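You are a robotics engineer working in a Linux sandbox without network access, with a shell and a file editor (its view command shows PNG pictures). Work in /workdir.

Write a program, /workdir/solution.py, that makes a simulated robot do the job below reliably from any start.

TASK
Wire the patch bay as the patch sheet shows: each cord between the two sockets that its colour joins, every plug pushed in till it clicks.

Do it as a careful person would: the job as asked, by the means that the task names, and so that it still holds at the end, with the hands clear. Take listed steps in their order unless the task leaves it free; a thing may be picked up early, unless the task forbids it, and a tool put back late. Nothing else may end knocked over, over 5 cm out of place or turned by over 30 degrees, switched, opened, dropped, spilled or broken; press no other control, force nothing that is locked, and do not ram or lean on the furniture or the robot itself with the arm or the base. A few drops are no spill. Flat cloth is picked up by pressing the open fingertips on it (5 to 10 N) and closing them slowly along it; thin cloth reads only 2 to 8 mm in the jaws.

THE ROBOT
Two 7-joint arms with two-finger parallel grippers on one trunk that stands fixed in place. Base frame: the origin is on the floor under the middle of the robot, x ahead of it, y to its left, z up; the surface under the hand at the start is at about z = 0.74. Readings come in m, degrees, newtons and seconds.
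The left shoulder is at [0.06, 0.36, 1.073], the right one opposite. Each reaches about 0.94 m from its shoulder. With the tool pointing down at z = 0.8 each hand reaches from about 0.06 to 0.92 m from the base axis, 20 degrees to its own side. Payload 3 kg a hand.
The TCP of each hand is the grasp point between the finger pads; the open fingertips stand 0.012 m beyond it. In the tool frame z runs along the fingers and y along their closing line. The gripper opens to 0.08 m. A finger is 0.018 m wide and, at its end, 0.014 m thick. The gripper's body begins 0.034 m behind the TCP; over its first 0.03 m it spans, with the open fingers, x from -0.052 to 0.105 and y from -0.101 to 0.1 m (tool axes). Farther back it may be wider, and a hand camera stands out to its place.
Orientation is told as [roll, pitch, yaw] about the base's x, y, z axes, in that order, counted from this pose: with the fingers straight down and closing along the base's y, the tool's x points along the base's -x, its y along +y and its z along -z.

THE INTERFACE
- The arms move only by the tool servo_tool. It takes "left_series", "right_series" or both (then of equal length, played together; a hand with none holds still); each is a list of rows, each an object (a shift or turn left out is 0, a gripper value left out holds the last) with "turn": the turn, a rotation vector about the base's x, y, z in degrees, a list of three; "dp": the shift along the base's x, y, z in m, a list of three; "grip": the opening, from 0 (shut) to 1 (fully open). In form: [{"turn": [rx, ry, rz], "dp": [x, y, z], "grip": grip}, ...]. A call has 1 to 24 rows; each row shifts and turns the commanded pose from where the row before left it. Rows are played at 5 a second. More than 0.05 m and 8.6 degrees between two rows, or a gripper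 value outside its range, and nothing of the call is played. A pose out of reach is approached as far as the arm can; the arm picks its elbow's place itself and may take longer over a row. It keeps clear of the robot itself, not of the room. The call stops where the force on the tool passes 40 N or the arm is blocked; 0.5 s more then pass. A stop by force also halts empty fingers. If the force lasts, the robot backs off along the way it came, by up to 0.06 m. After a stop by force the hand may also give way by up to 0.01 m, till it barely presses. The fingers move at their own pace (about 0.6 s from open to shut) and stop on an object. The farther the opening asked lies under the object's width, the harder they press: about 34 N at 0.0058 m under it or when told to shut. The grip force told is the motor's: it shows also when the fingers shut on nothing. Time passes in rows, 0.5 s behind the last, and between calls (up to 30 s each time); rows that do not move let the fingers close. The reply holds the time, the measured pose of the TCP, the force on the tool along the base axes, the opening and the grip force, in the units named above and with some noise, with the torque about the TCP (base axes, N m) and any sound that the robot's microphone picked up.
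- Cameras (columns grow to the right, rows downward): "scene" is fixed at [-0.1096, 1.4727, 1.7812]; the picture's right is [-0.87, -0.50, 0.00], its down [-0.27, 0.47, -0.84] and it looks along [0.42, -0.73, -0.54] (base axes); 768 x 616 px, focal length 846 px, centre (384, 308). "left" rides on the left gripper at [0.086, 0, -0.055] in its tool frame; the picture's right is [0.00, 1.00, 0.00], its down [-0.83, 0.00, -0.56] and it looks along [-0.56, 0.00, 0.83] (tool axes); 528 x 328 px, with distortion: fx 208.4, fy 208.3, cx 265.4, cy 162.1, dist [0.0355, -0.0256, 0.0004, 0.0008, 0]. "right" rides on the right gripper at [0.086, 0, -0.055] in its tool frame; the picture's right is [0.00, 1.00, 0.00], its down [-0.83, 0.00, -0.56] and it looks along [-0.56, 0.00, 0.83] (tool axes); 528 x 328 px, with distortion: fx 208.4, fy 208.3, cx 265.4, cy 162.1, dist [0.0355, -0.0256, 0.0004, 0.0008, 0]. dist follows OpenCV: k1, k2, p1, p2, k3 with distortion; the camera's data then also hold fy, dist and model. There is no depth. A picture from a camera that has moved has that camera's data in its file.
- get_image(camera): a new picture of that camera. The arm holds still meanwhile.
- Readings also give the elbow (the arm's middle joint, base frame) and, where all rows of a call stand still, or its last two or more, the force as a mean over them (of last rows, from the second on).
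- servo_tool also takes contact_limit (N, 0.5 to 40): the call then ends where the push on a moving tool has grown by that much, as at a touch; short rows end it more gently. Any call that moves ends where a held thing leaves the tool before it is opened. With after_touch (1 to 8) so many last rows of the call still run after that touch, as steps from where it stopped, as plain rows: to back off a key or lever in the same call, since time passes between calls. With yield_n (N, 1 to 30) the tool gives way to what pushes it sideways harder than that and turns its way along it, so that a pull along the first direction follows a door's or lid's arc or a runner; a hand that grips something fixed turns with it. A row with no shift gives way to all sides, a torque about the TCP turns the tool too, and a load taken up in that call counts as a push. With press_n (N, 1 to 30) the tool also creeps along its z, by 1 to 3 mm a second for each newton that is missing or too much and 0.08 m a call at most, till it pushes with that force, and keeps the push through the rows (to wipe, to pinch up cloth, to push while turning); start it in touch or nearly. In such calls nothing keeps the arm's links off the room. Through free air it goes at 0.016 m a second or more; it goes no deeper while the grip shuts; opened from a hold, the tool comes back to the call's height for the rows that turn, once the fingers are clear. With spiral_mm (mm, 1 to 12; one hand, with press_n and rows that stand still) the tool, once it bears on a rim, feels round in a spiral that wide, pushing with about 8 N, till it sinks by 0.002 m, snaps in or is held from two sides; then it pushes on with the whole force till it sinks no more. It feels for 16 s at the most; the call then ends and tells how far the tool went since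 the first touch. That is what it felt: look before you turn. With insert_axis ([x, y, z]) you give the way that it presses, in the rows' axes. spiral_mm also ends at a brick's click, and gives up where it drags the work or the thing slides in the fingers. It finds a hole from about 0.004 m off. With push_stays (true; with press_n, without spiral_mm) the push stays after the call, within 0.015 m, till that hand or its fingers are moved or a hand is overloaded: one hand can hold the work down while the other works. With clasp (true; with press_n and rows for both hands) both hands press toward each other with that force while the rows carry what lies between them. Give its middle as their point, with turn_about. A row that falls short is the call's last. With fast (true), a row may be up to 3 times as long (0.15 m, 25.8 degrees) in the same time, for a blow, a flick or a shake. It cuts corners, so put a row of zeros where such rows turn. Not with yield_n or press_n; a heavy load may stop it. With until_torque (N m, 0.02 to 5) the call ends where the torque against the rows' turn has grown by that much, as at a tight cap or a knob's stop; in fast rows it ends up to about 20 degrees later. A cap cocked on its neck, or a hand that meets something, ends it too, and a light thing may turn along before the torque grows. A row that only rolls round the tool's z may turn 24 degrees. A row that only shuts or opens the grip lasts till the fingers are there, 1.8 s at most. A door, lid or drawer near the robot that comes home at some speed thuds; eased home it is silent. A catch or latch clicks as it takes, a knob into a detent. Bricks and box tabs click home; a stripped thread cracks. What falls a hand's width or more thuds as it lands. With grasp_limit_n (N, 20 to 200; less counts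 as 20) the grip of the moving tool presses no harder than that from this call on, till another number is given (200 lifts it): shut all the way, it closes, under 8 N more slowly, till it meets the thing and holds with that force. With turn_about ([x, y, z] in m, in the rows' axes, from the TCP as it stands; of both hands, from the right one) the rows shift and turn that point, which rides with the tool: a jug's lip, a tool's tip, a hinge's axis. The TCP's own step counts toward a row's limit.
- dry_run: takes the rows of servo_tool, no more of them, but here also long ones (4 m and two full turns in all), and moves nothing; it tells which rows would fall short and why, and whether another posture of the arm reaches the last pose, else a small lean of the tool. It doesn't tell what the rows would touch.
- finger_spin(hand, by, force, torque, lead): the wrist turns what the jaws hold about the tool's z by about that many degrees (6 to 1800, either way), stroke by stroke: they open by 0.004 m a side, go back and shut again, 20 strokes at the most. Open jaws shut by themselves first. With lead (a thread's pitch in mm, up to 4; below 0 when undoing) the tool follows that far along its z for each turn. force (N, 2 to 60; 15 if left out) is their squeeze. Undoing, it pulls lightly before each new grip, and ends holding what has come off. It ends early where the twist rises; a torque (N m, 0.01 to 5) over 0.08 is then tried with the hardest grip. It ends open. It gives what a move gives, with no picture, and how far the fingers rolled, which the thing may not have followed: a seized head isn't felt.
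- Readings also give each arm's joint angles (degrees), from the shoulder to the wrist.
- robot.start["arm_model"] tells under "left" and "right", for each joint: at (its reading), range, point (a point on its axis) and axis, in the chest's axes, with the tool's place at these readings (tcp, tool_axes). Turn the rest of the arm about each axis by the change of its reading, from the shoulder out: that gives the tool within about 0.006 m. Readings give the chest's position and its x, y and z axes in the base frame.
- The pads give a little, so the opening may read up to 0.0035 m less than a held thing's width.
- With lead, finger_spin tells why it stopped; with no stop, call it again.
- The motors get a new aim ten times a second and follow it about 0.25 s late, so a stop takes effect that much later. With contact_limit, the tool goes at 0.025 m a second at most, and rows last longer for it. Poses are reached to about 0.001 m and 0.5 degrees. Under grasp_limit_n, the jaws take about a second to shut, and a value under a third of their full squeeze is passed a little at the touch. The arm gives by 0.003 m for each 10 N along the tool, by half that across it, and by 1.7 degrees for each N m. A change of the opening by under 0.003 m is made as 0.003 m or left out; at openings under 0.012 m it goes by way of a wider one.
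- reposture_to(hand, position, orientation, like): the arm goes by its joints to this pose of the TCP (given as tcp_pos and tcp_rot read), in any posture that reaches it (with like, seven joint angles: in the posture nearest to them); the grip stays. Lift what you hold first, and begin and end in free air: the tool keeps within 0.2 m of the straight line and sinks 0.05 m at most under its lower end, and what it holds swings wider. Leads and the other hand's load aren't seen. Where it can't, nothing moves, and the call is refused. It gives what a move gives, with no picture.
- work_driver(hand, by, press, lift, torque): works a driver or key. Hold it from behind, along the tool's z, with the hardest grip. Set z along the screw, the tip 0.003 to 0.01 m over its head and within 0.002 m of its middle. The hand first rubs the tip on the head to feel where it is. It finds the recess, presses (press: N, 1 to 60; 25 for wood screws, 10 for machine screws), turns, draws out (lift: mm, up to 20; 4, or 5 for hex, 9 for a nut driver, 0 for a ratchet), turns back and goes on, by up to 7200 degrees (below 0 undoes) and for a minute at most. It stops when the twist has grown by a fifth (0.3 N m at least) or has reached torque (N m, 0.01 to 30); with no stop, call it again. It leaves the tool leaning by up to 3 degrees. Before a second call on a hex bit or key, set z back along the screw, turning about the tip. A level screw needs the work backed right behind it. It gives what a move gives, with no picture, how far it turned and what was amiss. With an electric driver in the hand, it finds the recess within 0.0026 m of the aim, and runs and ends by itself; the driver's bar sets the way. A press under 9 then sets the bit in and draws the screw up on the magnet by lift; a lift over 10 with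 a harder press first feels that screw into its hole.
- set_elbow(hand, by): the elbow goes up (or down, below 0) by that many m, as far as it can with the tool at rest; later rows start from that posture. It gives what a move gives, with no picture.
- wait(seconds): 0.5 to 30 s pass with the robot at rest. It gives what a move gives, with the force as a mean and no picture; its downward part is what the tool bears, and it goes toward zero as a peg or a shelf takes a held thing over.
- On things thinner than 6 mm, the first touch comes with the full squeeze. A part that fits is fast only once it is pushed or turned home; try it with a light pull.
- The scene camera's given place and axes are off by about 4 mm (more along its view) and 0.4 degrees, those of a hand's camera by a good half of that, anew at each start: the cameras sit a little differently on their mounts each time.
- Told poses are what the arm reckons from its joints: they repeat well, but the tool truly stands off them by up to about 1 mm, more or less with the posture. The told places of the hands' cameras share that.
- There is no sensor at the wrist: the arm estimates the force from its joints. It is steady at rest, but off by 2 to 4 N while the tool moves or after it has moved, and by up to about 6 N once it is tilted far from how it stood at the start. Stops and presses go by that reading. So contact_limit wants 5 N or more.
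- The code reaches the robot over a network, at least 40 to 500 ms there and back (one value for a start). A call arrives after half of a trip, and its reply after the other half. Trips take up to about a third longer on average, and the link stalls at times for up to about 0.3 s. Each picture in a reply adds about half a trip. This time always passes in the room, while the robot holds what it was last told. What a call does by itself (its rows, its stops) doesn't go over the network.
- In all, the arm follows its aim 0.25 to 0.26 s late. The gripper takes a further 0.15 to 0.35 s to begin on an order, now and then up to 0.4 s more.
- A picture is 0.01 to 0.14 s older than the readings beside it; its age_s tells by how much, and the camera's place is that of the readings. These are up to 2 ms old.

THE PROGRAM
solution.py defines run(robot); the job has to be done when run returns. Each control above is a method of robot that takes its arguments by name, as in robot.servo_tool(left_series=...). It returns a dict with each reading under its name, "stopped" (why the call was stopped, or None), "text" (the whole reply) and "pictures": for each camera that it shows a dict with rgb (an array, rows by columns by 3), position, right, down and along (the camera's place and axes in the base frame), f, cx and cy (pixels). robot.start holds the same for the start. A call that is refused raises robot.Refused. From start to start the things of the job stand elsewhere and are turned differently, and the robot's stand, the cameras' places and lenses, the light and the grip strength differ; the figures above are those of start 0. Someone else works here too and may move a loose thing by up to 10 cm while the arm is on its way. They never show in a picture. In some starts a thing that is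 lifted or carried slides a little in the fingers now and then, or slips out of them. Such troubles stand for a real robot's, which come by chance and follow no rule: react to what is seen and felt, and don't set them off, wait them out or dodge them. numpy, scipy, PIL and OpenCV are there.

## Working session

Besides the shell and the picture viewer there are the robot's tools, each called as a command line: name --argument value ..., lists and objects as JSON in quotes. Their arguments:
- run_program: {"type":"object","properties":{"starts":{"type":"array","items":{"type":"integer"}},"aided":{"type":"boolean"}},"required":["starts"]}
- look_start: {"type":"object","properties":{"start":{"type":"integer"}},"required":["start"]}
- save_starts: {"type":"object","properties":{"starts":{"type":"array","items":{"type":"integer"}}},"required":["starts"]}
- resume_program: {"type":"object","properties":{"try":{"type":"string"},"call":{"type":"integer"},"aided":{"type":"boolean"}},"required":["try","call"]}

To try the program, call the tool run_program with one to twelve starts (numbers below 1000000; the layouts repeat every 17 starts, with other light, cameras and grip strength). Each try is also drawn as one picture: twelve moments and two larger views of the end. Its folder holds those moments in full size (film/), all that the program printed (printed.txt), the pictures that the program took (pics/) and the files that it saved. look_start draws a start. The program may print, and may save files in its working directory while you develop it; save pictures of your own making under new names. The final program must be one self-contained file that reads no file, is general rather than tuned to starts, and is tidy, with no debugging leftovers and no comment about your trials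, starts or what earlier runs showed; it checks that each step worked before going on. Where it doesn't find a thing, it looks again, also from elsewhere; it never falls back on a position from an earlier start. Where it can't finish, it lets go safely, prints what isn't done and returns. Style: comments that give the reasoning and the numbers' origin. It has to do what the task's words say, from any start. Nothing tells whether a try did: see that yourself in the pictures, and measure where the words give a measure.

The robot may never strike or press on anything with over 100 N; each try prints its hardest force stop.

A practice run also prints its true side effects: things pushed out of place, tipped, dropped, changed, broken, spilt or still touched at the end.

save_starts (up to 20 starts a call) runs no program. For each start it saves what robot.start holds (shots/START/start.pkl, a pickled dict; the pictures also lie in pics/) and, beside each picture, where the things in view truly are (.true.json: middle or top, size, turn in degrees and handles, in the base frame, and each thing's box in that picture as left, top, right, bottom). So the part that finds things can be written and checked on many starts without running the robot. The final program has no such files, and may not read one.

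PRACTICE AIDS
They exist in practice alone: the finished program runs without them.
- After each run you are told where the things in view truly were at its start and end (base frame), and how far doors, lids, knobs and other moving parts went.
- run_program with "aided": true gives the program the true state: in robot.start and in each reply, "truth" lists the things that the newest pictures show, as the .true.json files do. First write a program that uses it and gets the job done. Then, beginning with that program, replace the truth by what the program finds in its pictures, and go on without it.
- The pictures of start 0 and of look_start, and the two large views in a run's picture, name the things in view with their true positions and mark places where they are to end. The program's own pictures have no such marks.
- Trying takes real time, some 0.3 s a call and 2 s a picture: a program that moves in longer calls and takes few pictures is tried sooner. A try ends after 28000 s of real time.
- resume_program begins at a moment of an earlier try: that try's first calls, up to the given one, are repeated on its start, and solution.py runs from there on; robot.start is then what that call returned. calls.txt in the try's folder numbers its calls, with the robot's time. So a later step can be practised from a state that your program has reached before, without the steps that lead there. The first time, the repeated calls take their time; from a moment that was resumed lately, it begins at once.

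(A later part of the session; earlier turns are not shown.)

View /workdir/v/m.png

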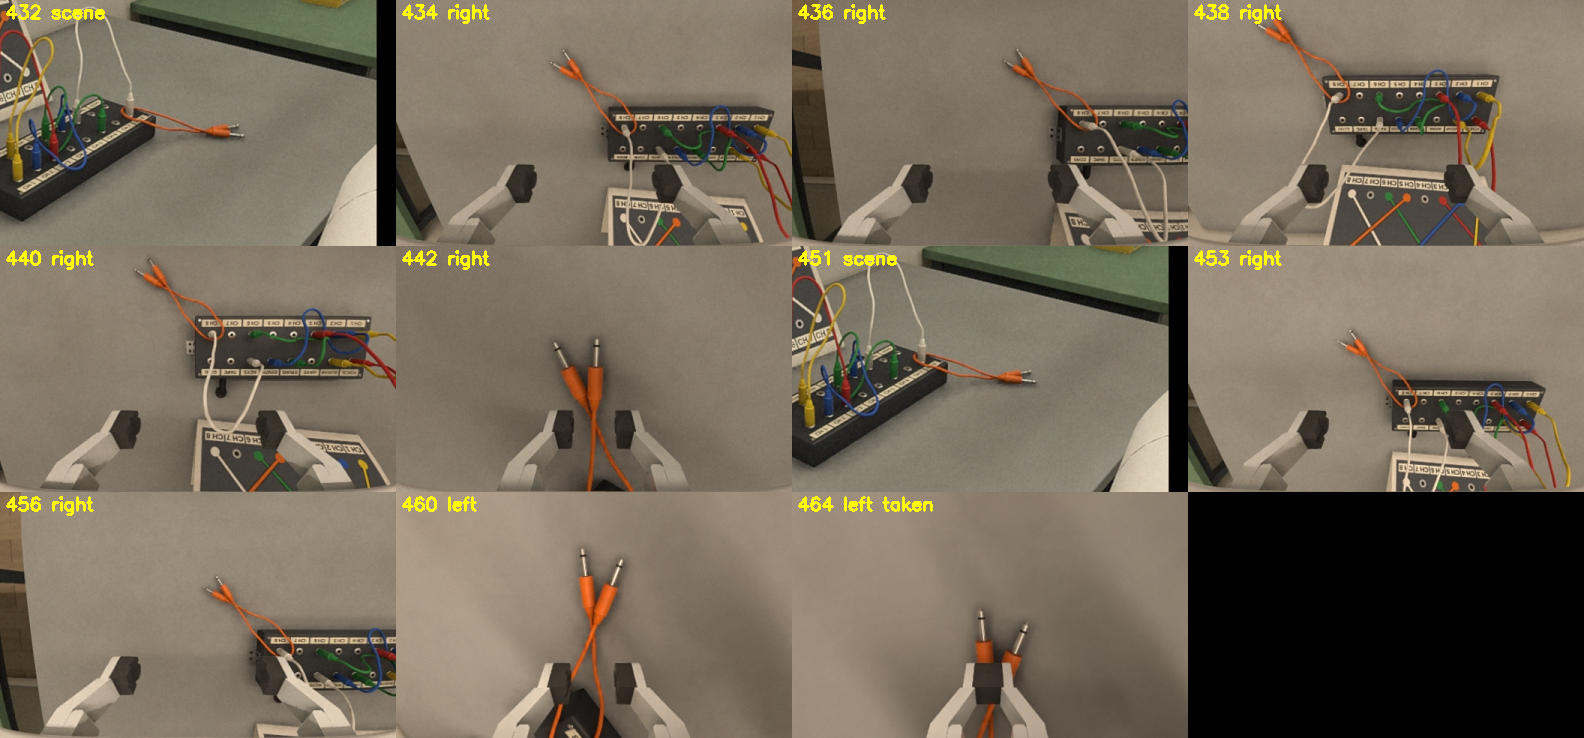

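```bash
cd /workdir; wc -l src/*.py; sed -n 1,320p src/80_job.py
```

```text
    68 src/10_base.py
    86 src/20_view.py
   143 src/30_bay.py
    97 src/35_sheet.py
   301 src/40_plug.py
   164 src/50_arm.py
   215 src/60_plan.py
   170 src/70_rig.py
   611 src/80_job.py
  1855 total


# ---------------------------------------------------------------------------
# The job
# ---------------------------------------------------------------------------
# A cord is springy, and with one end plugged in its other end would come to rest where no hand has room. So both
# plugs are taken first: one hand picks a plug up and lets the cord hang, and the other hand takes the hanging plug.

EYE_HEIGHT = 1.12             # of a camera that looks down on the cords, its fingers at the free height
HANG_OFFSET = 0.075           # how far the stiff cord holds its hanging plug out from under the hand
ON_BARREL = (0.0115, 0.0155)  # what the jaws read on a barrel: 0.014 less the pads' give
ON_CORD = (0.002, 0.0075)
OVER_ARCHES = 1.07            # TCP height at which a held plug's tip clears the cords that are in
MOST_TOUCHES = 35             # in search of a hole; about ten find it from 0.01 m off
MOST_STEPS = 70               # the job takes 24 if all goes well


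class Job:
    def __init__(self, robot):
        self.rig = Rig(robot)
        self.bay = self.sheet = self.wiring = None
        self.seated = {}          # socket: colour
        self.colour = None        # of the cord in work
        self.goals = {}           # hand: its socket for that cord, the hand that plugs in first coming first
        self.slants = {}          # hand: {slant at which it can reach its socket: cost}
        self.holds = {}           # hand: its plug, in the tool frame
        self.widths = {}          # hand: what its jaws read when they took that plug
        self.doubted = set()      # hands whose hold won't do for plugging in
        self.ways_out = {}        # hand: poses that lead back into free air
        self.last_seen = {}       # colour: where to look first for its loose plugs
        self.failed = []          # grasps that did not work
        self.hangings = 0         # in a row, without a catch
        self.setbacks = 0         # with the cord in work

    # -- Looking --------------------------------------------------------------

    def survey(self):
        """Find the bay, calibrate the cameras on it, read the sheet and see where the cords lie."""
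        rig = self.rig
        sides = {hand: [rig.look_from(hand, [0.56, 0.42 * s, EYE_HEIGHT], 30)] for hand, s in SIDE.items()}
        for hand, s in SIDE.items():
            sides[hand].append(rig.look_from(hand, [0.56, 0.18 * s, EYE_HEIGHT], 20))
        views = [view for pair in sides.values() for view in pair]
        readings = []
        for attempt, (hand, s) in itertools.product(range(3), SIDE.items()):
            rough = find_bay(views)
            x, y = rough.origin[:2] if rough else (0.65, 0.1 * s * attempt)
            rig.park(OTHER[hand])
            x -= 0.04 * attempt
            views.append(rig.look_from(hand, [x - 0.03, y + 0.14 * s, 1.09], 0, yaw=-70 * s))
            views.append(rig.look_from(hand, [x - 0.04, y + 0.02 * s, 1.09], 15, yaw=-20 * s))
            if len(readings) < 2:
                readings.append(rig.look_from(hand, [x - 0.06, y + 0.04 * s * attempt, 1.16], -20))
            if hand == "right" and rough and (fit := fit_bay(rough, views)):
                self.bay, rig.mounts = fit
                break
        else:
            raise Setback("the patch bay was not found")
        self.read_wiring(readings)
        for pair in sides.values():
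            for view in pair:
                add_evidence(view, self.bay, self.sheet)
            self.take_stock(pair)

    def read_wiring(self, views):
        """Two pictures have to agree on the wiring."""
        found = []
        shifts = iter([(0, 0.12), (0, -0.12), (-0.08, 0), (0.05, 0.05), (-0.08, 0.25), (-0.08, -0.25)])
        while True:
            if views:
                view = views.pop()
                view.remount(self.rig.mounts[view.hand])
            elif shift := next(shifts, None):
                camera = np.r_[self.bay.origin[:2] + shift - [0.06, 0], 1.16]
                view = self.rig.look_from(self.clear_for(camera), camera, -25)
            else:
                raise Setback("the patch sheet could not be read")
            if reading := read_sheet(view):
                if reading[1] in found:
                    self.sheet, self.wiring = reading
                    return
                found.append(reading[1])

    def clear_for(self, point, hand=None):
        """The hand for work at a point; the other one gets out of its way."""
        hand = hand or ("left" if point[1] > 0 else "right")
        self.rig.park(OTHER[hand])
        return hand

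    def bare_room(self):
        return Room(self.bay, self.sheet, self.seated)

    def take_stock(self, views):
        """The loose plugs and the cords that the views show."""
        loose = []
        for colour in self.wiring:
            if free_ends := 2 - list(self.seated.values()).count(colour):
                plugs = self.loose_plugs(views, colour)[:free_ends]
                if plugs:
                    self.last_seen[colour] = np.mean([p.middle for p in plugs if p.score > plugs[0].score - 0.3], 0)
                loose += plugs
        return Room(self.bay, self.sheet, self.seated, loose, trace_cords(*views[:2]))

    def loose_plugs(self, views, colour):
        return [plug for plug in find_plugs(views, colour) if all(
            np.linalg.norm(plug.middle - self.bay.socket(s) - SHOULDER * UP) > 0.015 for s in self.seated)]

    def look_at(self, point):
        """Two pictures from above, 0.16 m apart and askew, so that cords along x and along y both get a depth."""
        hand = self.clear_for(point)
        views = []
        for dx, dy in ((-0.08, -0.065), (0.01, 0.065)):
            camera = np.array([np.clip(point[0], 0.44, 0.64) + dx, point[1] + dy * SIDE[hand], EYE_HEIGHT])
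            # The camera looks 34 degrees ahead of the fingers; the point should show a little over the middle.
            ahead = np.degrees(np.arctan2(point[0] - camera[0], EYE_HEIGHT - TABLE))
            views.append(self.rig.look_from(hand, camera, np.clip(26 - ahead, 0, 30)))
            add_evidence(views[-1], self.bay, self.sheet)
        return views

    def locate(self, colour):
        """(room, loose plugs of that colour): first where they were last seen, then all over the table."""
        x, y, _ = self.bay.origin
        search = [(x - 0.1, y + 0.1), (x - 0.1, y - 0.1), (0.5, 0.4), (0.5, -0.4), (0.7, 0.45), (0.7, -0.45),
                  (0.38, 0.1), (0.38, -0.1), (x + 0.08, y)]
        places = ([self.last_seen[colour]] if colour in self.last_seen else []) + [np.array(p) for p in search]
        for place in places:
            for _ in range(2):
                room = self.take_stock(self.look_at(place))
                plugs = [p for p in room.loose if p.colour == colour]
                if any(p.score > 0.55 for p in plugs):
                    return room, [p for p in plugs if p.score > 0.55]
                if not plugs:
                    break
                place = plugs[0].middle + [0.03, 0.02, 0]     # a doubtful match: look again, a little from the side
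        for hand in SIDE:
            self.shake_out(self.clear_for(None, hand))
        raise Setback(f"no loose {colour} plug was found")

    def glance(self, hand):
        view = self.rig.picture(hand)
        add_evidence(view, self.bay, self.sheet)
        return view

    def examine(self):
        """Look at the seated plugs from the front, and strike off those that have come out."""
        popped, unseen, empty = self.rig.heard("pop"), set(self.seated), set()
        for half in (range(COLUMNS // 2), range(COLUMNS // 2, COLUMNS)):
            for ahead, aside in ((0.22, 0.06), (0.22, -0.06), (0.14, 0.12), (0.14, -0.12)):
                if sockets := [s for s in unseen if s[1] in half]:
                    y = np.mean([self.bay.socket(s)[1] for s in sockets]) + aside
                    hand = self.clear_for(None, "right" if half[0] else "left")
                    view = self.rig.look_from(hand, [self.bay.origin[0] - ahead, y, 1.25 - ahead], -10, yaw=-150 * aside)
                    add_evidence(view, self.bay, self.sheet)
                    unseen -= {s for s in sockets if plug_shows(view, self.seated[s], self.bay.socket(s))}
                    empty |= {s for s in sockets if find_socket(view, self.bay.socket(s), 0.003) is not None}
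        note("examine", popped, list(unseen), list(empty))
        # Cords may hide a plug; one that has clicked does not come out without a sound.
        for socket in unseen if popped else unseen & empty:
            print(f"The {self.seated.pop(socket)} plug has come out again.")

    # -- Taking hold ----------------------------------------------------------

    def pick(self):
        """Take one of the cord's plugs off the table, after a last look from close by."""
        rig, colour = self.rig, self.colour
        room, plugs = self.locate(colour)
        grasps = [grasp for plug, hand, pinch in itertools.product(plugs, SIDE, (False, True))
                  for grasp in plan_grasps(room, hand, rig.arms[hand], plug, pinch)]
        for grasp in grasps:      # a hold that doesn't suit has to be changed, and what has failed once may fail again
            grasp.cost += 0.5 * self.slants[grasp.hand].get(grasp.slant, 12) + 4 * grasp.pinch
            grasp.cost += sum(2 + 4 * (abs(grasp.slant - failed.slant) < 20) for failed in self.failed
                              if failed.pinch == grasp.pinch and np.linalg.norm(grasp.plug.middle - failed.plug.middle) < 0.015)
        if not (grasp := cheapest(grasps)):
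            raise Setback(f"there is no room to take a {colour} plug")
        note("pick", colour, [p.score for p in plugs], grasp.plug.middle, grasp.hand, grasp.pose[3:], grasp.slant, grasp.opening, grasp.cost, grasp.pinch, grasp.shared)
        hand = self.clear_for(None, grasp.hand)
        self.failed.append(grasp)
        rig.travel(hand, shifted(grasp.pose, STAND_OFF * grasp.out), opening=grasp.opening, step=0.035)
        plug = refine([self.glance(hand)], grasp.plug, 0.003, 0.08, level=True)       # one picture can't tell the height
        note("close", plug.score, (plug.middle - grasp.plug.middle) * 1e3, angle_between(plug.pin, grasp.plug.pin))
        if plug.score < 0.45:
            raise Setback(f"the {colour} plug is no longer where it was")
        plug.middle = plug.at(FIT_SHORT)
        grasp = cheapest(g for g in plan_grasps(room, hand, rig.arms[hand], plug, grasp.pinch)
                         if g.slant == grasp.slant and rig.miss(hand, shifted(g.pose, STAND_OFF * g.out)) < 0.035)
        if not grasp:
            raise Setback(f"there is no room to take the {colour} plug")
        self.ways_out = {hand: [shifted(grasp.pose, 0.03 * grasp.out + 0.03 * UP)]}
        rig.move(hand, shifted(grasp.pose, 0.02 * grasp.out), within=0.0012, step=0.015, opening=grasp.opening)
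        stopped = rig.servo(hand, grasp.pose, step=0.003, contact_limit=TOUCH)
        if stopped: note("down", rig.pose(hand) - grasp.pose)
        if (short := rig.miss(hand, grasp.pose)) > 0.0055:        # resting on a cord, the fingers still reach the axis
            raise Setback(f"the fingers met something on their way to the {colour} plug")
        held = in_hand(rig.pose(hand), plug)
        held = Plug(colour, held.middle * [1, 0, 1], held.pin * [1, 0, 1])        # closing centres it and lines it up
        self.grip(hand, held, ON_CORD if grasp.pinch else ON_BARREL)
        if short > 0.003 or grasp.pinch or grasp.shared:          # this hand then lets go again, in front of the bay
            self.doubted.add(hand)
        self.carry({hand: self.ways_out.pop(hand)}, step=0.012)
        self.failed.pop()

    def grip(self, hand, held, widths=ON_BARREL):
        self.rig.set_opening(hand, 0)
        note("grip", self.rig.width(hand))
        peek(self.rig, hand, "taken", held)
        if not widths[0] < self.rig.width(hand) < widths[1]:
            raise Setback(f"the {hand} hand missed the {held.colour} plug")
        self.holds[hand], self.widths[hand] = held, min(self.rig.width(hand), 2 * BARREL)
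        self.doubted.discard(hand)

    def has_plug(self, hand):
        return self.rig.width(hand) > 0.7 * self.widths[hand]

    def plugged(self):
        """The hands whose end of the cord is in."""
        return [hand for hand, socket in self.goals.items() if socket in self.seated]

    def tethered(self):
        return len(self.holds) + len(self.plugged()) == 2

    def carry(self, ways, step=0.03, within=0.01):
        """Held at both ends, a cord that catches on something is taut at once; so it goes slowly and stops at a pull."""
        self.rig.go(ways, step=step, within=within, **({"contact_limit": TAUT} if self.tethered() else {}))
        for hand, held in self.holds.items():
            self.last_seen[held.colour] = self.rig.pose(hand)[:3]
            if not self.has_plug(hand):
                raise Setback(f"the {held.colour} plug slipped out of the {hand} hand")

    def station(self, taker):
        """The spot on the table over which a hand takes a hanging plug: clear of the bay by that hand's bulk."""
        x, y, _ = self.bay.origin
        x = min(x - (0.2 if self.goals[taker][0] == BACK else 0.15), 0.47)
        return np.array([x, y / 2 + 0.03 * SIDE[OTHER[taker]], TABLE])

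    def aside(self, taker, distance, yaw):
        """A pose beside the station, where the hand can turn about without its camera meeting the cord."""
        return np.r_[self.station(taker) + [-0.02, distance * SIDE[taker], 0.13], yaw, 0, 0]

    def hang(self, hand):
        """Lift the whole cord, pass in front of the bay and let its free plug hang still over the station."""
        here, held = self.rig.pose(hand), self.holds[hand]
        slant = slant_of(held)
        yaw = leaning(hand, held, 90 if slant > 0 else 120 if self.goals[hand][0] == BACK else 35)
        # What has failed is tried differently: steps of the golden ratio never repeat themselves.
        variety = 0.618 * self.setbacks % 1
        yaw += 60 * variety * np.sign(MID_YAW[hand] - yaw)        # shows the cord's bends from another side
        # With the held plug nearly level its cord droops in a plain arc; over an upright one it would loop.
        angles = np.array([yaw, 80 * np.sign(slant) - slant, 0])
        over = (self.station(OTHER[hand]) - HANG_OFFSET * np.sign(slant) * turn(UP, yaw)[:, 0])[:2]
        # The tip hangs 0.38 to 0.42 m below the hand. Set down, it stops swinging; lifted slowly, it stays still.
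        high, down, up = (np.r_[over, TABLE + height, angles] for height in (0.46, 0.37 - 0.03 * variety, 0.43))
        # High up, the far side of the bay and the other arm's side are out of reach.
        x, y = here[0] if here[2] < 0.95 else min(here[0], 0.55), SIDE[hand] * max(SIDE[hand] * here[1], -0.08)
        easy = np.clip([here[3], yaw], MID_YAW[hand] - 100, MID_YAW[hand] + 100)
        way = [np.r_[x, (2 * here[1] + y) / 3, max(here[2], 0.95), easy[0], (here[4] + high[4]) / 2, 0],
               np.r_[(x + 2 * high[0]) / 3, y, high[2], easy.mean(), high[4:]], high]
        self.hangings += 1
        self.carry({hand: way}, within=0.02)
        self.rig.straighten(hand, 0.1)
        self.carry({hand: [down]}, step=0.015)
        self.carry({hand: [up]}, step=0.0008 if self.setbacks else 0.0025)

    def find_hanging(self, hand):
        """(hanging plug, its cord), from two places at the side. A second picture from each tells if it is still."""
        spot, pictures = self.station(hand) + 0.07 * UP, []
        # The right forearm bulges towards the other hand, so it keeps further off where it has the reach to.
        extra, way = 0.06 * (hand == "right"), []
        for inward, distance in ((55, 0.23), (110, 0.23 + extra))[::-1 if self.goals[hand][0] == BACK else 1]:
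            angles = np.array([-SIDE[hand] * inward, -25, 0])
            pose = np.r_[spot + 0.02 * UP - tool_axes(angles) @ (distance * CAMERA_ALONG + CAMERA_AT), angles]
            way = [shifted((way[-1] + pose) / 2, [0, -extra, 0]), pose] if way else [pose]
            self.rig.move(hand, *way, within=0.02, opening=FULL_OPENING)
            pictures.append([self.glance(hand), self.glance(hand)])
        self.rig.move(hand, self.aside(hand, 0.2, angles[0]), within=0.02)
        found = []
        for views in zip(*pictures):
            plugs = [find_hanging_white(views, spot)] if self.colour == "white" else self.loose_plugs(views, self.colour)
            note("hanging", [((p.middle - spot) * 1e3, p.pin, p.score) for p in plugs])
            found += [p for p in plugs if p.score > 0.45 and np.linalg.norm(p.middle - spot) < 0.12][:1]
        self.hangings += not found                # then the cord has most likely caught on the hand
        if len(found) < 2 or np.linalg.norm(found[0].middle - found[1].middle) > min(0.0035 + 0.001 * self.setbacks, 0.007):
            raise Setback(f"the {self.colour} plug was not seen hanging still")
        plug = Plug(self.colour, (found[0].middle + found[1].middle) / 2, found[0].pin + found[1].pin)
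        return plug, follow_cord(views, plug)

    def take_hanging(self):
        """The free hand takes the other end of the cord."""
        rig, (carrier,) = self.rig, self.holds
        hand = OTHER[self.clear_for(None, carrier)]
        self.hang(carrier)
        self.ways_out = {hand: [self.aside(hand, 0.33, -60 * SIDE[hand])]}
        plug, cord = self.find_hanging(hand)
        grasp = plan_hanging_grasp(self.bare_room(), hand, rig.arms[hand], plug, cord, self.goals[hand][0], self.slants[hand])
        if not grasp:
            raise Setback(f"the {self.colour} cord hangs in the hand's way")
        note("take", hand, grasp.pose[3:], slant_of(grasp.held), grasp.gap, grasp.cost)
        aside = self.aside(hand, 0.2, grasp.pose[3]) + [0, 0, 0, 0, 10, 0]
        self.ways_out = {hand: [self.aside(hand, 0.33, grasp.pose[3])]}
        rig.move(hand, aside, within=0.02)
        rig.straighten(hand, 0.05)
        way = rig.swerve(hand, grasp.start)
        rig.move(hand, *way, step=0.035)
        self.ways_out[hand][:0] = [*way[::-1], aside]
        rig.move(hand, grasp.pose, step=0.01, within=0.001)
        peek(rig, hand, "round", in_hand(rig.pose(hand), plug))
        self.grip(hand, grasp.held)
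        self.ways_out, self.hangings = {}, 0
        self.lead_clear(hand, carrier)

    def lead_clear(self, taker, carrier):
        """The cord runs up beside the taker's camera. It is led out in front of that camera before the hands come level,
        or it would hook behind it."""
        x, y, _ = self.bay.origin
        if self.goals[taker][0] == FRONT:
            place = np.array([min(x - 0.17, 0.47), y / 2 + 0.09 * SIDE[taker], 0.92])
            places = {taker: np.r_[place, leaning(taker, self.holds[taker], 15), min(self.rig.pose(taker)[4], 58), 0],
                      carrier: np.r_[place + [0.13, 0.18 * SIDE[carrier], 0.15], self.bearing(carrier)]}
        else:
            place = np.array([x - 0.16, y / 2 + 0.02 * SIDE[taker], 0.9])
            places = {taker: np.r_[place, self.bearing(taker)],
```

```bash
cd /workdir; sed -n 321,700p src/80_job.py
```

```text
                      carrier: np.r_[place + [-0.11, 0.09 * SIDE[carrier], 0.25], self.rig.pose(carrier)[3:]]}
        self.carry({hand: self.rig.swerve(hand, place) for hand, place in places.items()}, step=0.025, within=0.03)

    def side_by_side(self, height):
        """The hands that hold the cord go in front of the bay, 0.25 m apart, the one for the back row a little ahead."""
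        x, y, _ = self.bay.origin
        places = {hand: np.r_[x - (0.15 if self.goals[hand][0] == BACK else 0.21), y / 2 + 0.125 * SIDE[hand], height,
                              self.bearing(hand)] for hand in self.holds}
        self.carry({hand: self.rig.swerve(hand, place) for hand, place in places.items()}, step=0.025, within=0.02)
        for hand in self.holds:
            self.rig.straighten(hand, 0.1)

    def bearing(self, hand):
        """Turned much as at its socket, so that the cord leads away from the camera. Close to the trunk, the hand for the
        front row can lean only a little."""
        held = self.holds[hand]
        if slant_of(held) > 0:
            return np.array([leaning(hand, held, 90), -20, 0])
        if self.goals[hand][0] == BACK:
            return np.array([leaning(hand, held, LEAN[BACK]), min(-slant_of(held), 66), 0])
        return np.array([leaning(hand, held, 0), 20, 0])

    def let_go(self, hand):
        """Lay the held plug on the table in front of the bay, or as near to that as its cord allows, and open."""
        rig = self.rig
        if not self.plugged():
            with contextlib.suppress(Setback):
                self.side_by_side(0.93)
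        pose = rig.pose(hand)
        pose[0] = min(pose[0], self.bay.origin[0] - 0.16)
        below = max(self.holds.pop(hand).at(TIP)[2], 0.017)
        rig.servo(hand, pose, np.r_[pose[:2], TABLE + below + 0.008, pose[3], 0, 0], step=0.015, contact_limit=TAUT)
        rig.set_opening(hand, FULL_OPENING / 2)
        self.shake_out(hand)
        self.hangings = 0

    def shake_out(self, hand):
        """A cord may have caught behind an empty hand's camera. Over the table, with the camera turned down, it slides off."""
        rig, (x, y, _) = self.rig, self.bay.origin
        rig.rise(hand, 0.98)
        rig.straighten(hand, 0.1)
        aside = max(SIDE[hand] * y / 2 + 0.27, SIDE[hand] * rig.pose(OTHER[hand])[1] + 0.3)
        down = np.array([min(x - 0.19, 0.46), aside * SIDE[hand], 0.98, -95 * SIDE[hand], -62, 0])
        rig.servo(hand, *rig.swerve(hand, down), opening=FULL_OPENING)
        rig.park(hand)

    # -- Plugging in ----------------------------------------------------------

    def plan(self, hand, held):
        """How a hand gets a plug, held so, into its socket; None if it can't."""
        socket = self.goals[hand]
        room = Room(self.bay, self.sheet, {s: colour for s, colour in self.seated.items() if s != socket})
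        return plan_insertion(room, hand, self.rig.arms[hand], held, socket)

    def plug_in_first(self, insertion):
        """Both hands bring the cord over the arches of those that are in, and down on either side of them. The other
        hand keeps in front and to its own side, near enough for the 0.37 m of cord to stay slack."""
        hand, other = insertion.hand, OTHER[insertion.hand]
        way = [np.r_[insertion.way_in[:2], OVER_ARCHES, insertion.pose[3], self.bearing(hand)[1:]], insertion.way_in,
               shifted(insertion.pose, HOVER * UP)]
        escort = [np.r_[pose[:2] + [-0.19, 0.11 * SIDE[other]], z, self.bearing(other)]
                  for pose, z in zip(way, (OVER_ARCHES, 1.01, 0.96))]
        self.side_by_side(OVER_ARCHES)
        for leg, step in enumerate((0.03, 0.025, 0.015)):
            self.ways_out = {hand: way[:leg][::-1], other: escort[:leg][::-1]} if leg else {}
            self.carry({hand: [way[leg]], other: [escort[leg]]}, step=step)
        self.insert(insertion)

    def plug_in_second(self, insertion):
        hand = insertion.hand
        self.rig.straighten(hand, 0.05)
        self.carry({hand: self.rig.swerve(hand, insertion.way_in)}, step=0.02)
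        self.ways_out = {hand: [insertion.way_in]}
        self.carry({hand: [shifted(insertion.pose, HOVER * UP)]}, step=0.015)
        self.insert(insertion)

    def insert(self, insertion):
        """From over the socket: find it, push the plug home and let go."""
        hand = insertion.hand
        note("plan", self.colour, insertion.socket, hand, insertion.pose[3], slant_of(self.holds[hand]), insertion.regrip, insertion.cost)
        self.doubted.add(hand)
        peek(self.rig, hand, "hover", self.holds[hand])
        self.rig.heard("snap")
        for sweep in (0, 0.018, 0.024):           # a neighbour's barrel is met at 0.029
            if sweep:
                self.draw_out(insertion)
            if self.push_home(insertion, self.find_hole(insertion, sweep)):
                self.seated[insertion.socket] = self.colour
                return self.release(hand)
        raise Setback(f"the {self.colour} plug did not click")

    def push_home(self, insertion, askew):
        """True at the click. A plug that is held askew would bind, so it is taken anew if it was not quite where it
        should be, or if the first push fails. The spring takes 20 to 27 N, and the arm gives 0.012 m under that."""
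        hand = insertion.hand
        for attempt in range(3):
            if attempt or askew or insertion.regrip:
                self.take_again(insertion)
            if attempt == 2:
                self.work_in(hand, 30)
            else:
                self.rig.servo(hand, shifted(self.rig.pose(hand), -0.027 * UP), step=0.0015, contact_limit=28 + 3 * attempt)
                note("push", attempt, self.rig.pose(hand)[2] - insertion.pose[2], self.rig.reading[hand + "_wrist_force"], self.rig.reading["stopped"], self.rig.sounds)
            if self.rig.heard("snap"):
                return True
        return False

    def draw_out(self, insertion):
        """A plug that won't go home most likely has a cord under its shoulder. It is lifted till that cord slips off."""
        hand = insertion.hand
        self.take_again(insertion)
        insertion.pose = holding(self.holds[hand], self.bay.socket(insertion.socket) + SHOULDER * UP, insertion.pose[3])
        insertion.regrip = False
        self.carry({hand: [shifted(insertion.pose, (HOVER + 0.05) * UP)]}, step=0.004)
        self.rig.heard("pop")
        peek(self.rig, hand, "hover", self.holds[hand])

    def find_hole(self, insertion, sweep):
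        """Touch down till the pin is well in; True if it did not slip in at once. The touches are light, and straight
        down: dragged over the rim, the plug would swing round in the fingers. With a sweep, the tip first feels the
        height of the socket's nut and, just over it, pushes any cord that far away in a spiral."""
        rig, hand, search = self.rig, insertion.hand, HoleSearch()
        on_rim, lean = shifted(insertion.pose, PIN_LENGTH * UP), lean_of(insertion.pose)
        axes, clear, stroke = np.array([lean, np.cross(UP, lean), UP]), 0.003, PIN_LENGTH - DETENT

        def pose_at(along, across, height):
            return shifted(on_rim, np.array([along, across, height]) @ axes)

        def offset():
            return axes @ (rig.pose(hand) - on_rim)[:3]

        def touch(along, across):
            nonlocal clear
            height = max(clear, offset()[2])
            self.carry({hand: [pose_at(*offset()[:2], height), pose_at(along, across, height)]}, step=0.008, within=0.0007)
            rig.servo(hand, pose_at(along, across, search.likeliest()[2] - stroke), step=0.002, contact_limit=8)
            clear = max(clear, offset()[2] + 0.005)
            return search.learn(offset())

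        if sweep:
            for angle in (0, 120, 240):
                touch(*0.005 * turn(UP, angle)[:2, 0])
                note("feel", np.round(offset() * 1e3, 1), np.round(search.likeliest() * 1e3, 1))
            height = search.likeliest()[2] + 0.001
            spiral = [pose_at(*share * sweep * turn(UP, 1080 * share)[:2, 0], height) for share in np.linspace(0, 1, 37)]
            rig.servo(hand, pose_at(*offset()[:2], height), *spiral, step=0.013, contact_limit=TOUCH)
            peek(self.rig, hand, "hover", self.holds[hand])
        for touches in range(MOST_TOUCHES):
            along, across, _ = search.likeliest()
            chance = touch(along, across)
            note("peck", np.round(offset() * 1e3, 1), chance, np.round(search.likeliest() * 1e3, 1))
            rim = search.likeliest()[2]
            if chance > 0.93:
                if jammed := offset()[2] > rim - 0.014:       # the plug leans: bring the hand back over its tip
                    rig.servo(hand, pose_at(0.3 * along, across, rim - stroke), step=0.002, contact_limit=12)
                    note("ease", np.round(offset() * 1e3, 1))
                if offset()[2] > rim - 0.012:
                    self.work_in(hand, 10)
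                if offset()[2] < rim - 0.008:
                    self.holds[hand].middle += rim * self.holds[hand].pin
                    return jammed or touches > 0
        raise Setback(f"the {self.colour} plug did not find its socket")

    def take_again(self, insertion):
        """With the pin in its socket: loosen the fingers, so that the plug stands true, and take it anew."""
        rig, hand = self.rig, insertion.hand
        held = self.holds.pop(hand)
        middle = rig.pose(hand)[:3] + tool_axes(rig.pose(hand)[3:]) @ held.middle
        mouth, held = self.bay.socket(insertion.socket), ideal_hold(self.colour, STEEP_SLANT)
        short = np.clip(middle[2] - mouth[2] - SHOULDER, DETENT - 0.001, DETENT + 0.003)
        rig.set_opening(hand, OPENINGS[1])
        rig.servo(hand, holding(held, mouth + (SHOULDER + short) * UP, insertion.pose[3]), step=0.01)
        self.grip(hand, held, (ON_BARREL[0], 0.018))          # the socket may hold it a little askew
        self.doubted.add(hand)

    def work_in(self, hand, force):
        before = self.rig.pose(hand)
        reply = self.rig.call("servo_tool", **{hand + "_series": [{}] * 2}, press_n=force, spiral_mm=6, insert_axis=[0, 0, -1])
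        note("press", force, reply["stopped"], self.rig.pose(hand) - before, reply.get("heard"))

    def release(self, hand):
        """Open, back off along the fingers and on to the leaning side, clear of the cords before the hand rights itself."""
        rig, pose = self.rig, self.rig.pose(hand)
        del self.holds[hand]
        self.ways_out = {}
        rig.set_opening(hand, OPENINGS[1])
        back = shifted(pose, -0.03 * tool_axes(pose[3:])[:, 2])
        out = shifted(back, 0.09 * free_side(pose) + 0.055 * UP)
        if rig.servo(hand, back, out, step=0.015, contact_limit=SNAG) or rig.rise(hand, FREE_HEIGHT, contact_limit=SNAG):
            note("snag", rig.pose(hand) - pose)
            level = np.r_[out[:4], -10, 0]                    # the camera is under an arch; turned level, it slips out
            rig.servo(hand, level, shifted(level, 0.1 * free_side(pose)), step=0.015)
        rig.park(hand)

    def unplug(self, hand):
        """Pull a plug out again, to start over with its cord. The hand comes from above: with no cord of its own to push
        the arches aside, its camera would slip under them and hook them."""
        held = ideal_hold(self.colour, STEEP_SLANT)
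        if not (insertion := self.plan(self.clear_for(None, hand), held)):
            raise Setback(f"there is no room to pull the {self.colour} plug out again")
        back = shifted(insertion.pose, -0.07 * tool_axes(insertion.pose[3:])[:, 2])
        self.rig.travel(hand, shifted(back, 0.08 * UP), opening=OPENINGS[1], step=0.035, within=0.03)
        self.ways_out = {hand: [back, shifted(back, 0.08 * UP)]}
        self.rig.move(hand, back, insertion.pose, step=0.01, within=0.001)
        self.grip(hand, held)
        self.ways_out = {}
        del self.seated[insertion.socket]
        self.carry({hand: [shifted(insertion.pose, HOVER * UP)]}, step=0.003)
        self.rig.heard("pop")
        self.carry({hand: self.rig.swerve(hand, np.r_[insertion.pose[:2], OVER_ARCHES, self.bearing(hand)])}, step=0.02, within=0.03)
        self.side_by_side(OVER_ARCHES)

    # -- The whole job --------------------------------------------------------

    def undone(self):
        """The cords that are not wired yet, in working order."""
        return [cord for cord in working_order(self.wiring) if not all(socket in self.seated for socket in cord[1:])]

    def turn_to(self, colour, first, second):
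        lead = "left" if first[1] < COLUMNS / 2 else "right"          # it leans out over its own end of the bay
        self.setbacks *= colour == self.colour
        self.colour, self.goals = colour, {lead: first, OTHER[lead]: second}
        self.slants = {hand: {slant: plan.cost for slant in GOOD_SLANTS if (plan := self.plan(hand, ideal_hold(colour, slant)))}
                       for hand in SIDE}

    def advance(self):
        """One step towards wiring the cord in work."""
        plugged = self.plugged()
        plans = {hand: hand not in self.doubted and self.plan(hand, self.holds[hand]) for hand in self.goals if hand in self.holds}
        unfit = [hand for hand, plan in plans.items() if not plan]
        if not plans:
            return self.unplug(*plugged) if plugged else self.pick()
        if len(plans) + len(plugged) == 1:
            return self.take_hanging() if self.hangings < 4 else self.let_go(*plans)
        if unfit:
            return self.let_go(unfit[0])
        return (self.plug_in_second if plugged else self.plug_in_first)(next(iter(plans.values())))

    def recover(self):
        """Back into free air, the empty hands out of the way."""
        rig, ways, self.ways_out = self.rig, self.ways_out, {}
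        self.holds = {hand: held for hand, held in self.holds.items() if self.has_plug(hand)}
        if self.tethered() and not self.doubted & set(self.holds):
            self.doubted.update(list(self.holds)[-1:])        # the cord has most likely caught on the hand that came last
        for hand, way in ways.items():
            pose = rig.pose(hand)
            way.insert(0, np.r_[pose[:2], np.clip(way[0][2], pose[2], pose[2] + HOVER), pose[3:]])
            if hand not in self.holds:
                rig.set_opening(hand, max(rig.width(hand), OPENINGS[0]))
        if ways:
            rig.play(ways, step=0.012, contact_limit=TAUT + 10)
        for hand in SIDE:
            if hand not in self.holds and not rig.parked(hand):
                self.shake_out(hand)

    def wire(self):
        for _ in range(MOST_STEPS):
            try:
                if not self.holds:
                    scene(self.rig)
                    if "pop" in self.rig.sounds or not self.undone():
                        self.examine()
                    if not self.undone():
                        return
                    self.turn_to(*self.undone()[0])
                    if not all(self.slants.values()):
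                        return
                self.advance()
            except Setback as setback:
                print(f"Trying again: {setback}.")
                self.setbacks += 1
                self.recover()

    def finish(self):
        for hand in list(self.holds):
            self.let_go(hand)
        for hand in SIDE:
            self.rig.park(hand)


def run(robot):
    job = Job(robot)
    try:
        job.survey()
        job.wire()
    except Setback as setback:
        print(f"No cord is wired: {setback}.")
    job.finish()
    if job.wiring:
        left = ", ".join(colour for colour, _, _ in job.undone())
        print(f"Not wired: {left}." if left else "All cords are wired.")
```

```bash
cd /workdir; cat src/70_rig.py; cat src/10_base.py
```

```text
# ---------------------------------------------------------------------------
# Moving
# ---------------------------------------------------------------------------

class Setback(Exception):
    """A step did not work; the job looks again and has another go."""


TOUCH = 10                    # N: safely over the 2 to 6 N by which the force reading drifts
TAUT = 20                     # N: well over that drift and the few N of a cord that is merely pushed aside
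SNAG = 12                     # N: a pull that begins to draw a plug out of its socket
FREE_HEIGHT = 1.03            # TCP height that clears the sheet (1.005) and the cords' arches (1.0)
PARKING = {hand: np.array([0.36, 0.55 * side, 1.15, 0, 0, 0]) for hand, side in SIDE.items()}


class Rig:
    """The robot, with its latest reading."""

    def __init__(self, robot):
        self.robot, self.reading = robot, robot.start
        self.arms = {hand: Arm(robot.start, hand) for hand in SIDE}
        self.mounts = {hand: np.zeros(6) for hand in SIDE}
        self.sounds = ""

    def call(self, control, **arguments):
        self.reading = getattr(self.robot, control)(**arguments)
        self.sounds += str(self.reading.get("heard", ""))
        return self.reading

    def heard(self, sound):
        """Whether that sound has come since it was last asked for."""
        before, self.sounds = self.sounds, self.sounds.replace(sound, "")
        return sound in before

    def pose(self, hand):
        return as_pose(hand, *tool_pose(self.reading, hand))

    def joints(self, hand):
        return np.array(self.reading[hand + "_joint angles"])

    def width(self, hand):
        return self.reading[hand + "_gripper_width"]

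    def picture(self, hand):
        picture = self.robot.get_image(camera=hand)["pictures"][hand]
        return View(picture, hand, self.reading, self.mounts[hand])

    def series(self, ways, step):
        """Rows that take the hands through their poses together. Yaw, pitch and roll change evenly, so a wrist never
        takes the long way round."""
        series = {hand: [] for hand in ways}
        stops = np.array([[self.pose(hand), *way] for hand, way in ways.items()]).swapaxes(0, 1)
        for here, goal in zip(stops, stops[1:]):
            yaw, pitch, roll = np.abs(goal - here)[:, 3:].T
            metres, degrees = np.linalg.norm((goal - here)[:, :3], axis=1).max(), np.hypot(yaw + roll, pitch).max()
            count = int(np.ceil(max(metres / step, degrees / min(300 * step, 8), 1)))
            for hand, poses in zip(ways, np.linspace(here, goal, count + 1, axis=1)):
                axes = tool_axes(poses[:, 3:])
                turns = Rotation.from_matrix(axes[1:] @ axes[:-1].transpose(0, 2, 1)).as_rotvec(degrees=True)
                series[hand] += [{"dp": dp.tolist(), "turn": t.tolist()} for dp, t in zip(np.diff(poses[:, :3], axis=0), turns)]
        return series

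    def play(self, ways, step=0.04, opening=None, **options):
        """Play {hand: poses}; returns why it was stopped, or None."""
        series = self.series(ways, step)
        for rows in series.values():
            if opening is not None:
                rows[0]["grip"] = opening / FULL_OPENING
        for first in range(0, len(rows), 24):
            part = {hand + "_series": rows[first:first + 24] for hand, rows in series.items()}
            if stopped := self.call("servo_tool", **part, **options)["stopped"]:
                return stopped
        return None

    def servo(self, hand, *way, **options):
        return self.play({hand: way}, **options)

    def miss(self, hand, goal):
        """How far the hand is from a pose, a degree counting as 1 mm (as it does at a held plug's tip)."""
        here = self.pose(hand)
        turned = Rotation.from_matrix(tool_axes(here[3:]) @ tool_axes(goal[3:]).T).magnitude()
        return max(np.linalg.norm(here[:3] - goal[:3]), np.degrees(turned) / 1000)

    def go(self, ways, within=0.004, **options):
        """Go along ways that ought to be free."""
        for hand, way in ways.items():
            if self.arms[hand].follow(self.joints(hand), [[self.pose(hand), *way]])[0] > 0.08:
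                note("stray", hand, self.pose(hand), way, self.joints(hand))
                self.straighten(hand, 0.15)
                raise Setback(f"the {hand} arm's joints would throw it off its way")
        stopped = self.play(ways, **options)
        for _ in range(2):
            if not stopped and (short := {h: way[-1:] for h, way in ways.items() if self.miss(h, way[-1]) > within}):
                stopped = self.play(short, step=0.02)
        for hand, way in ways.items():
            if stopped or self.miss(hand, way[-1]) > within + 0.002:
                note("short", hand, self.pose(hand), way[-1], self.joints(hand))
                raise Setback(f"the {hand} hand did not arrive ({stopped or 'out of reach'})")

    def move(self, hand, *way, **options):
        self.go({hand: way}, **options)

    def set_opening(self, hand, opening):
        self.call("servo_tool", **{hand + "_series": [{"grip": opening / FULL_OPENING}]})

    def swerve(self, hand, goal):
        """A way through free air. Pitched through the line of the forearm, the wrist would bend over backwards, where it
        has only 33 degrees; a swerve in yaw takes it round that line instead."""
        here, swerves = self.pose(hand), np.array([0, 20, -20, 40, -40, 60, -60])
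        ways = [[here, (here + goal) / 2 + [0, 0, 0, swerve, 0, 0], goal] for swerve in swerves]
        miss, cost = self.arms[hand].follow(self.joints(hand), ways)
        return ways[np.argmin(100 * miss + cost + (swerves / 50) ** 2)][1:]

    def rise(self, hand, height, **options):
        """Up to a height, the hand righting itself on the way so that the elbow doesn't fold up."""
        pose = self.pose(hand)
        if pose[2] < height - 0.005:
            return self.servo(hand, *self.swerve(hand, np.r_[pose[:2], height, pose[3], np.clip(pose[4], -15, 25), 0]), **options)
        return None

    def travel(self, hand, goal, **options):
        """To a pose by way of the free height."""
        self.rise(hand, FREE_HEIGHT)
        if goal[2] < FREE_HEIGHT - 0.005:
            over = np.r_[goal[:2], FREE_HEIGHT, goal[3], np.clip(goal[4], -25, 35), goal[5]]
            return self.move(hand, over, goal, **options)
        return self.move(hand, goal, **options)

    def straighten(self, hand, swing):
        """Elbow and wrist creep round as the arm moves. Go back to the plain posture, which all plans count on, unless the
        tool would swing out by more than `swing` on the way. Raising the elbow first does much of it with the tool at rest."""
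        arm, pose = self.arms[hand], self.pose(hand)
        (plain,), (places,), (miss,) = arm.postures(pose[None])

        def swings():
            return np.linalg.norm(arm.forward(np.linspace(self.joints(hand), plain, 9))[2] - pose[:3], axis=1).max() > swing

        if miss > 0.003 or np.abs(plain - self.joints(hand)).max() < 20:
            return
        with contextlib.suppress(self.robot.Refused):         # then the posture in hand will do, if less well
            if swings() and (low := places[3, 2] - self.reading[hand + "_elbow"][2]) > 0.01:
                self.call("set_elbow", hand=hand, by=float(low))
                note("elbow", hand, low, self.joints(hand), plain, self.miss(hand, pose))
            if not swings():
                self.call("reposture_to", hand=hand, position=pose[:3].tolist(), orientation=pose[:2:-1].tolist(), like=plain.tolist())
            else: note("swing", hand, self.joints(hand), plain)

    def parked(self, hand):
        return self.miss(hand, PARKING[hand]) < 0.02

    def park(self, hand):
        """An empty hand goes out of the way."""
        if not self.parked(hand):
            self.rise(hand, FREE_HEIGHT)
            self.servo(hand, PARKING[hand], step=0.048)
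            self.straighten(hand, np.inf)

    def look_from(self, hand, camera, pitch, yaw=0):
        """A picture from a place of the camera; pitched less, and so looking further ahead, if that is out of reach."""
        for tilt in pitch - np.arange(0, 41, 10):
            angles = np.array([yaw, tilt, 0])
            pose = np.r_[camera - tool_axes(angles) @ CAMERA_AT, angles]
            if self.arms[hand].strain(pose[None])[0] < 3:
                break
        self.rise(hand, min(FREE_HEIGHT, pose[2]))
        self.straighten(hand, 0.05)
        self.servo(hand, pose, step=0.048, opening=FULL_OPENING)
        return self.picture(hand)
import contextlib
import itertools

import cv2
import numpy as np
from scipy import ndimage, optimize
from scipy.spatial.transform import Rotation

# ---------------------------------------------------------------------------
# Geometry
# ---------------------------------------------------------------------------

UP = np.array([0.0, 0.0, 1.0])
FINGERS_DOWN = np.diag([-1.0, 1.0, -1.0])     # the tool's axes at roll = pitch = yaw = 0
SIDE = {"left": 1, "right": -1}               # sign of y on each hand's own side
OTHER = {"left": "right", "right": "left"}
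MID_YAW = {"left": -78, "right": 78}          # the wrists turn about 165 degrees either way from here
CAMERA_AT = np.array([0.086, 0.0, -0.055])    # hand camera in the tool frame (data sheet)
CAMERA_ALONG = np.array([-0.56, 0.0, 0.83])
FULL_OPENING = 0.08
TABLE = 0.74


def unit(v):
    v = np.asarray(v, float)
    return v / np.maximum(np.linalg.norm(v, axis=-1, keepdims=True), 1e-12)


def turn(axis, degrees):
    return Rotation.from_rotvec(unit(axis) * np.radians(degrees)).as_matrix()


def tool_axes(angles):
    """Tool orientation for (yaw, pitch, roll); a positive pitch lifts the camera and leans the hand away from it."""
    return Rotation.from_euler("ZYX", angles, degrees=True).as_matrix() @ FINGERS_DOWN


def wrist_range(hand, yaws):
    """Yaws counted the way that the wrist turns."""
    return (np.asarray(yaws, float) - MID_YAW[hand] + 180) % 360 - 180 + MID_YAW[hand]


def as_pose(hand, position, axes):
    """[x, y, z, yaw, pitch, roll]"""
    angles = Rotation.from_matrix(axes @ FINGERS_DOWN).as_euler("ZYX", degrees=True)
    angles[..., 0] = wrist_range(hand, angles[..., 0])
    return np.concatenate([position, angles], -1)


def shifted(pose, by):
    return pose + np.concatenate([by, np.zeros_like(by)], -1)


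def heading(v):
    return np.degrees(np.arctan2(v[1], v[0]))


def angle_between(a, b):
    return np.degrees(np.arccos(np.clip(np.dot(unit(a), unit(b)), -1, 1)))


def grid(*axes):
    return np.stack(np.meshgrid(*axes, indexing="ij"), -1)


def tool_pose(reply, hand):
    axes = Rotation.from_euler("xyz", reply[hand + "_tcp_rot"], degrees=True).as_matrix()
    return np.array(reply[hand + "_tcp_pos"], float), axes @ FINGERS_DOWN
```

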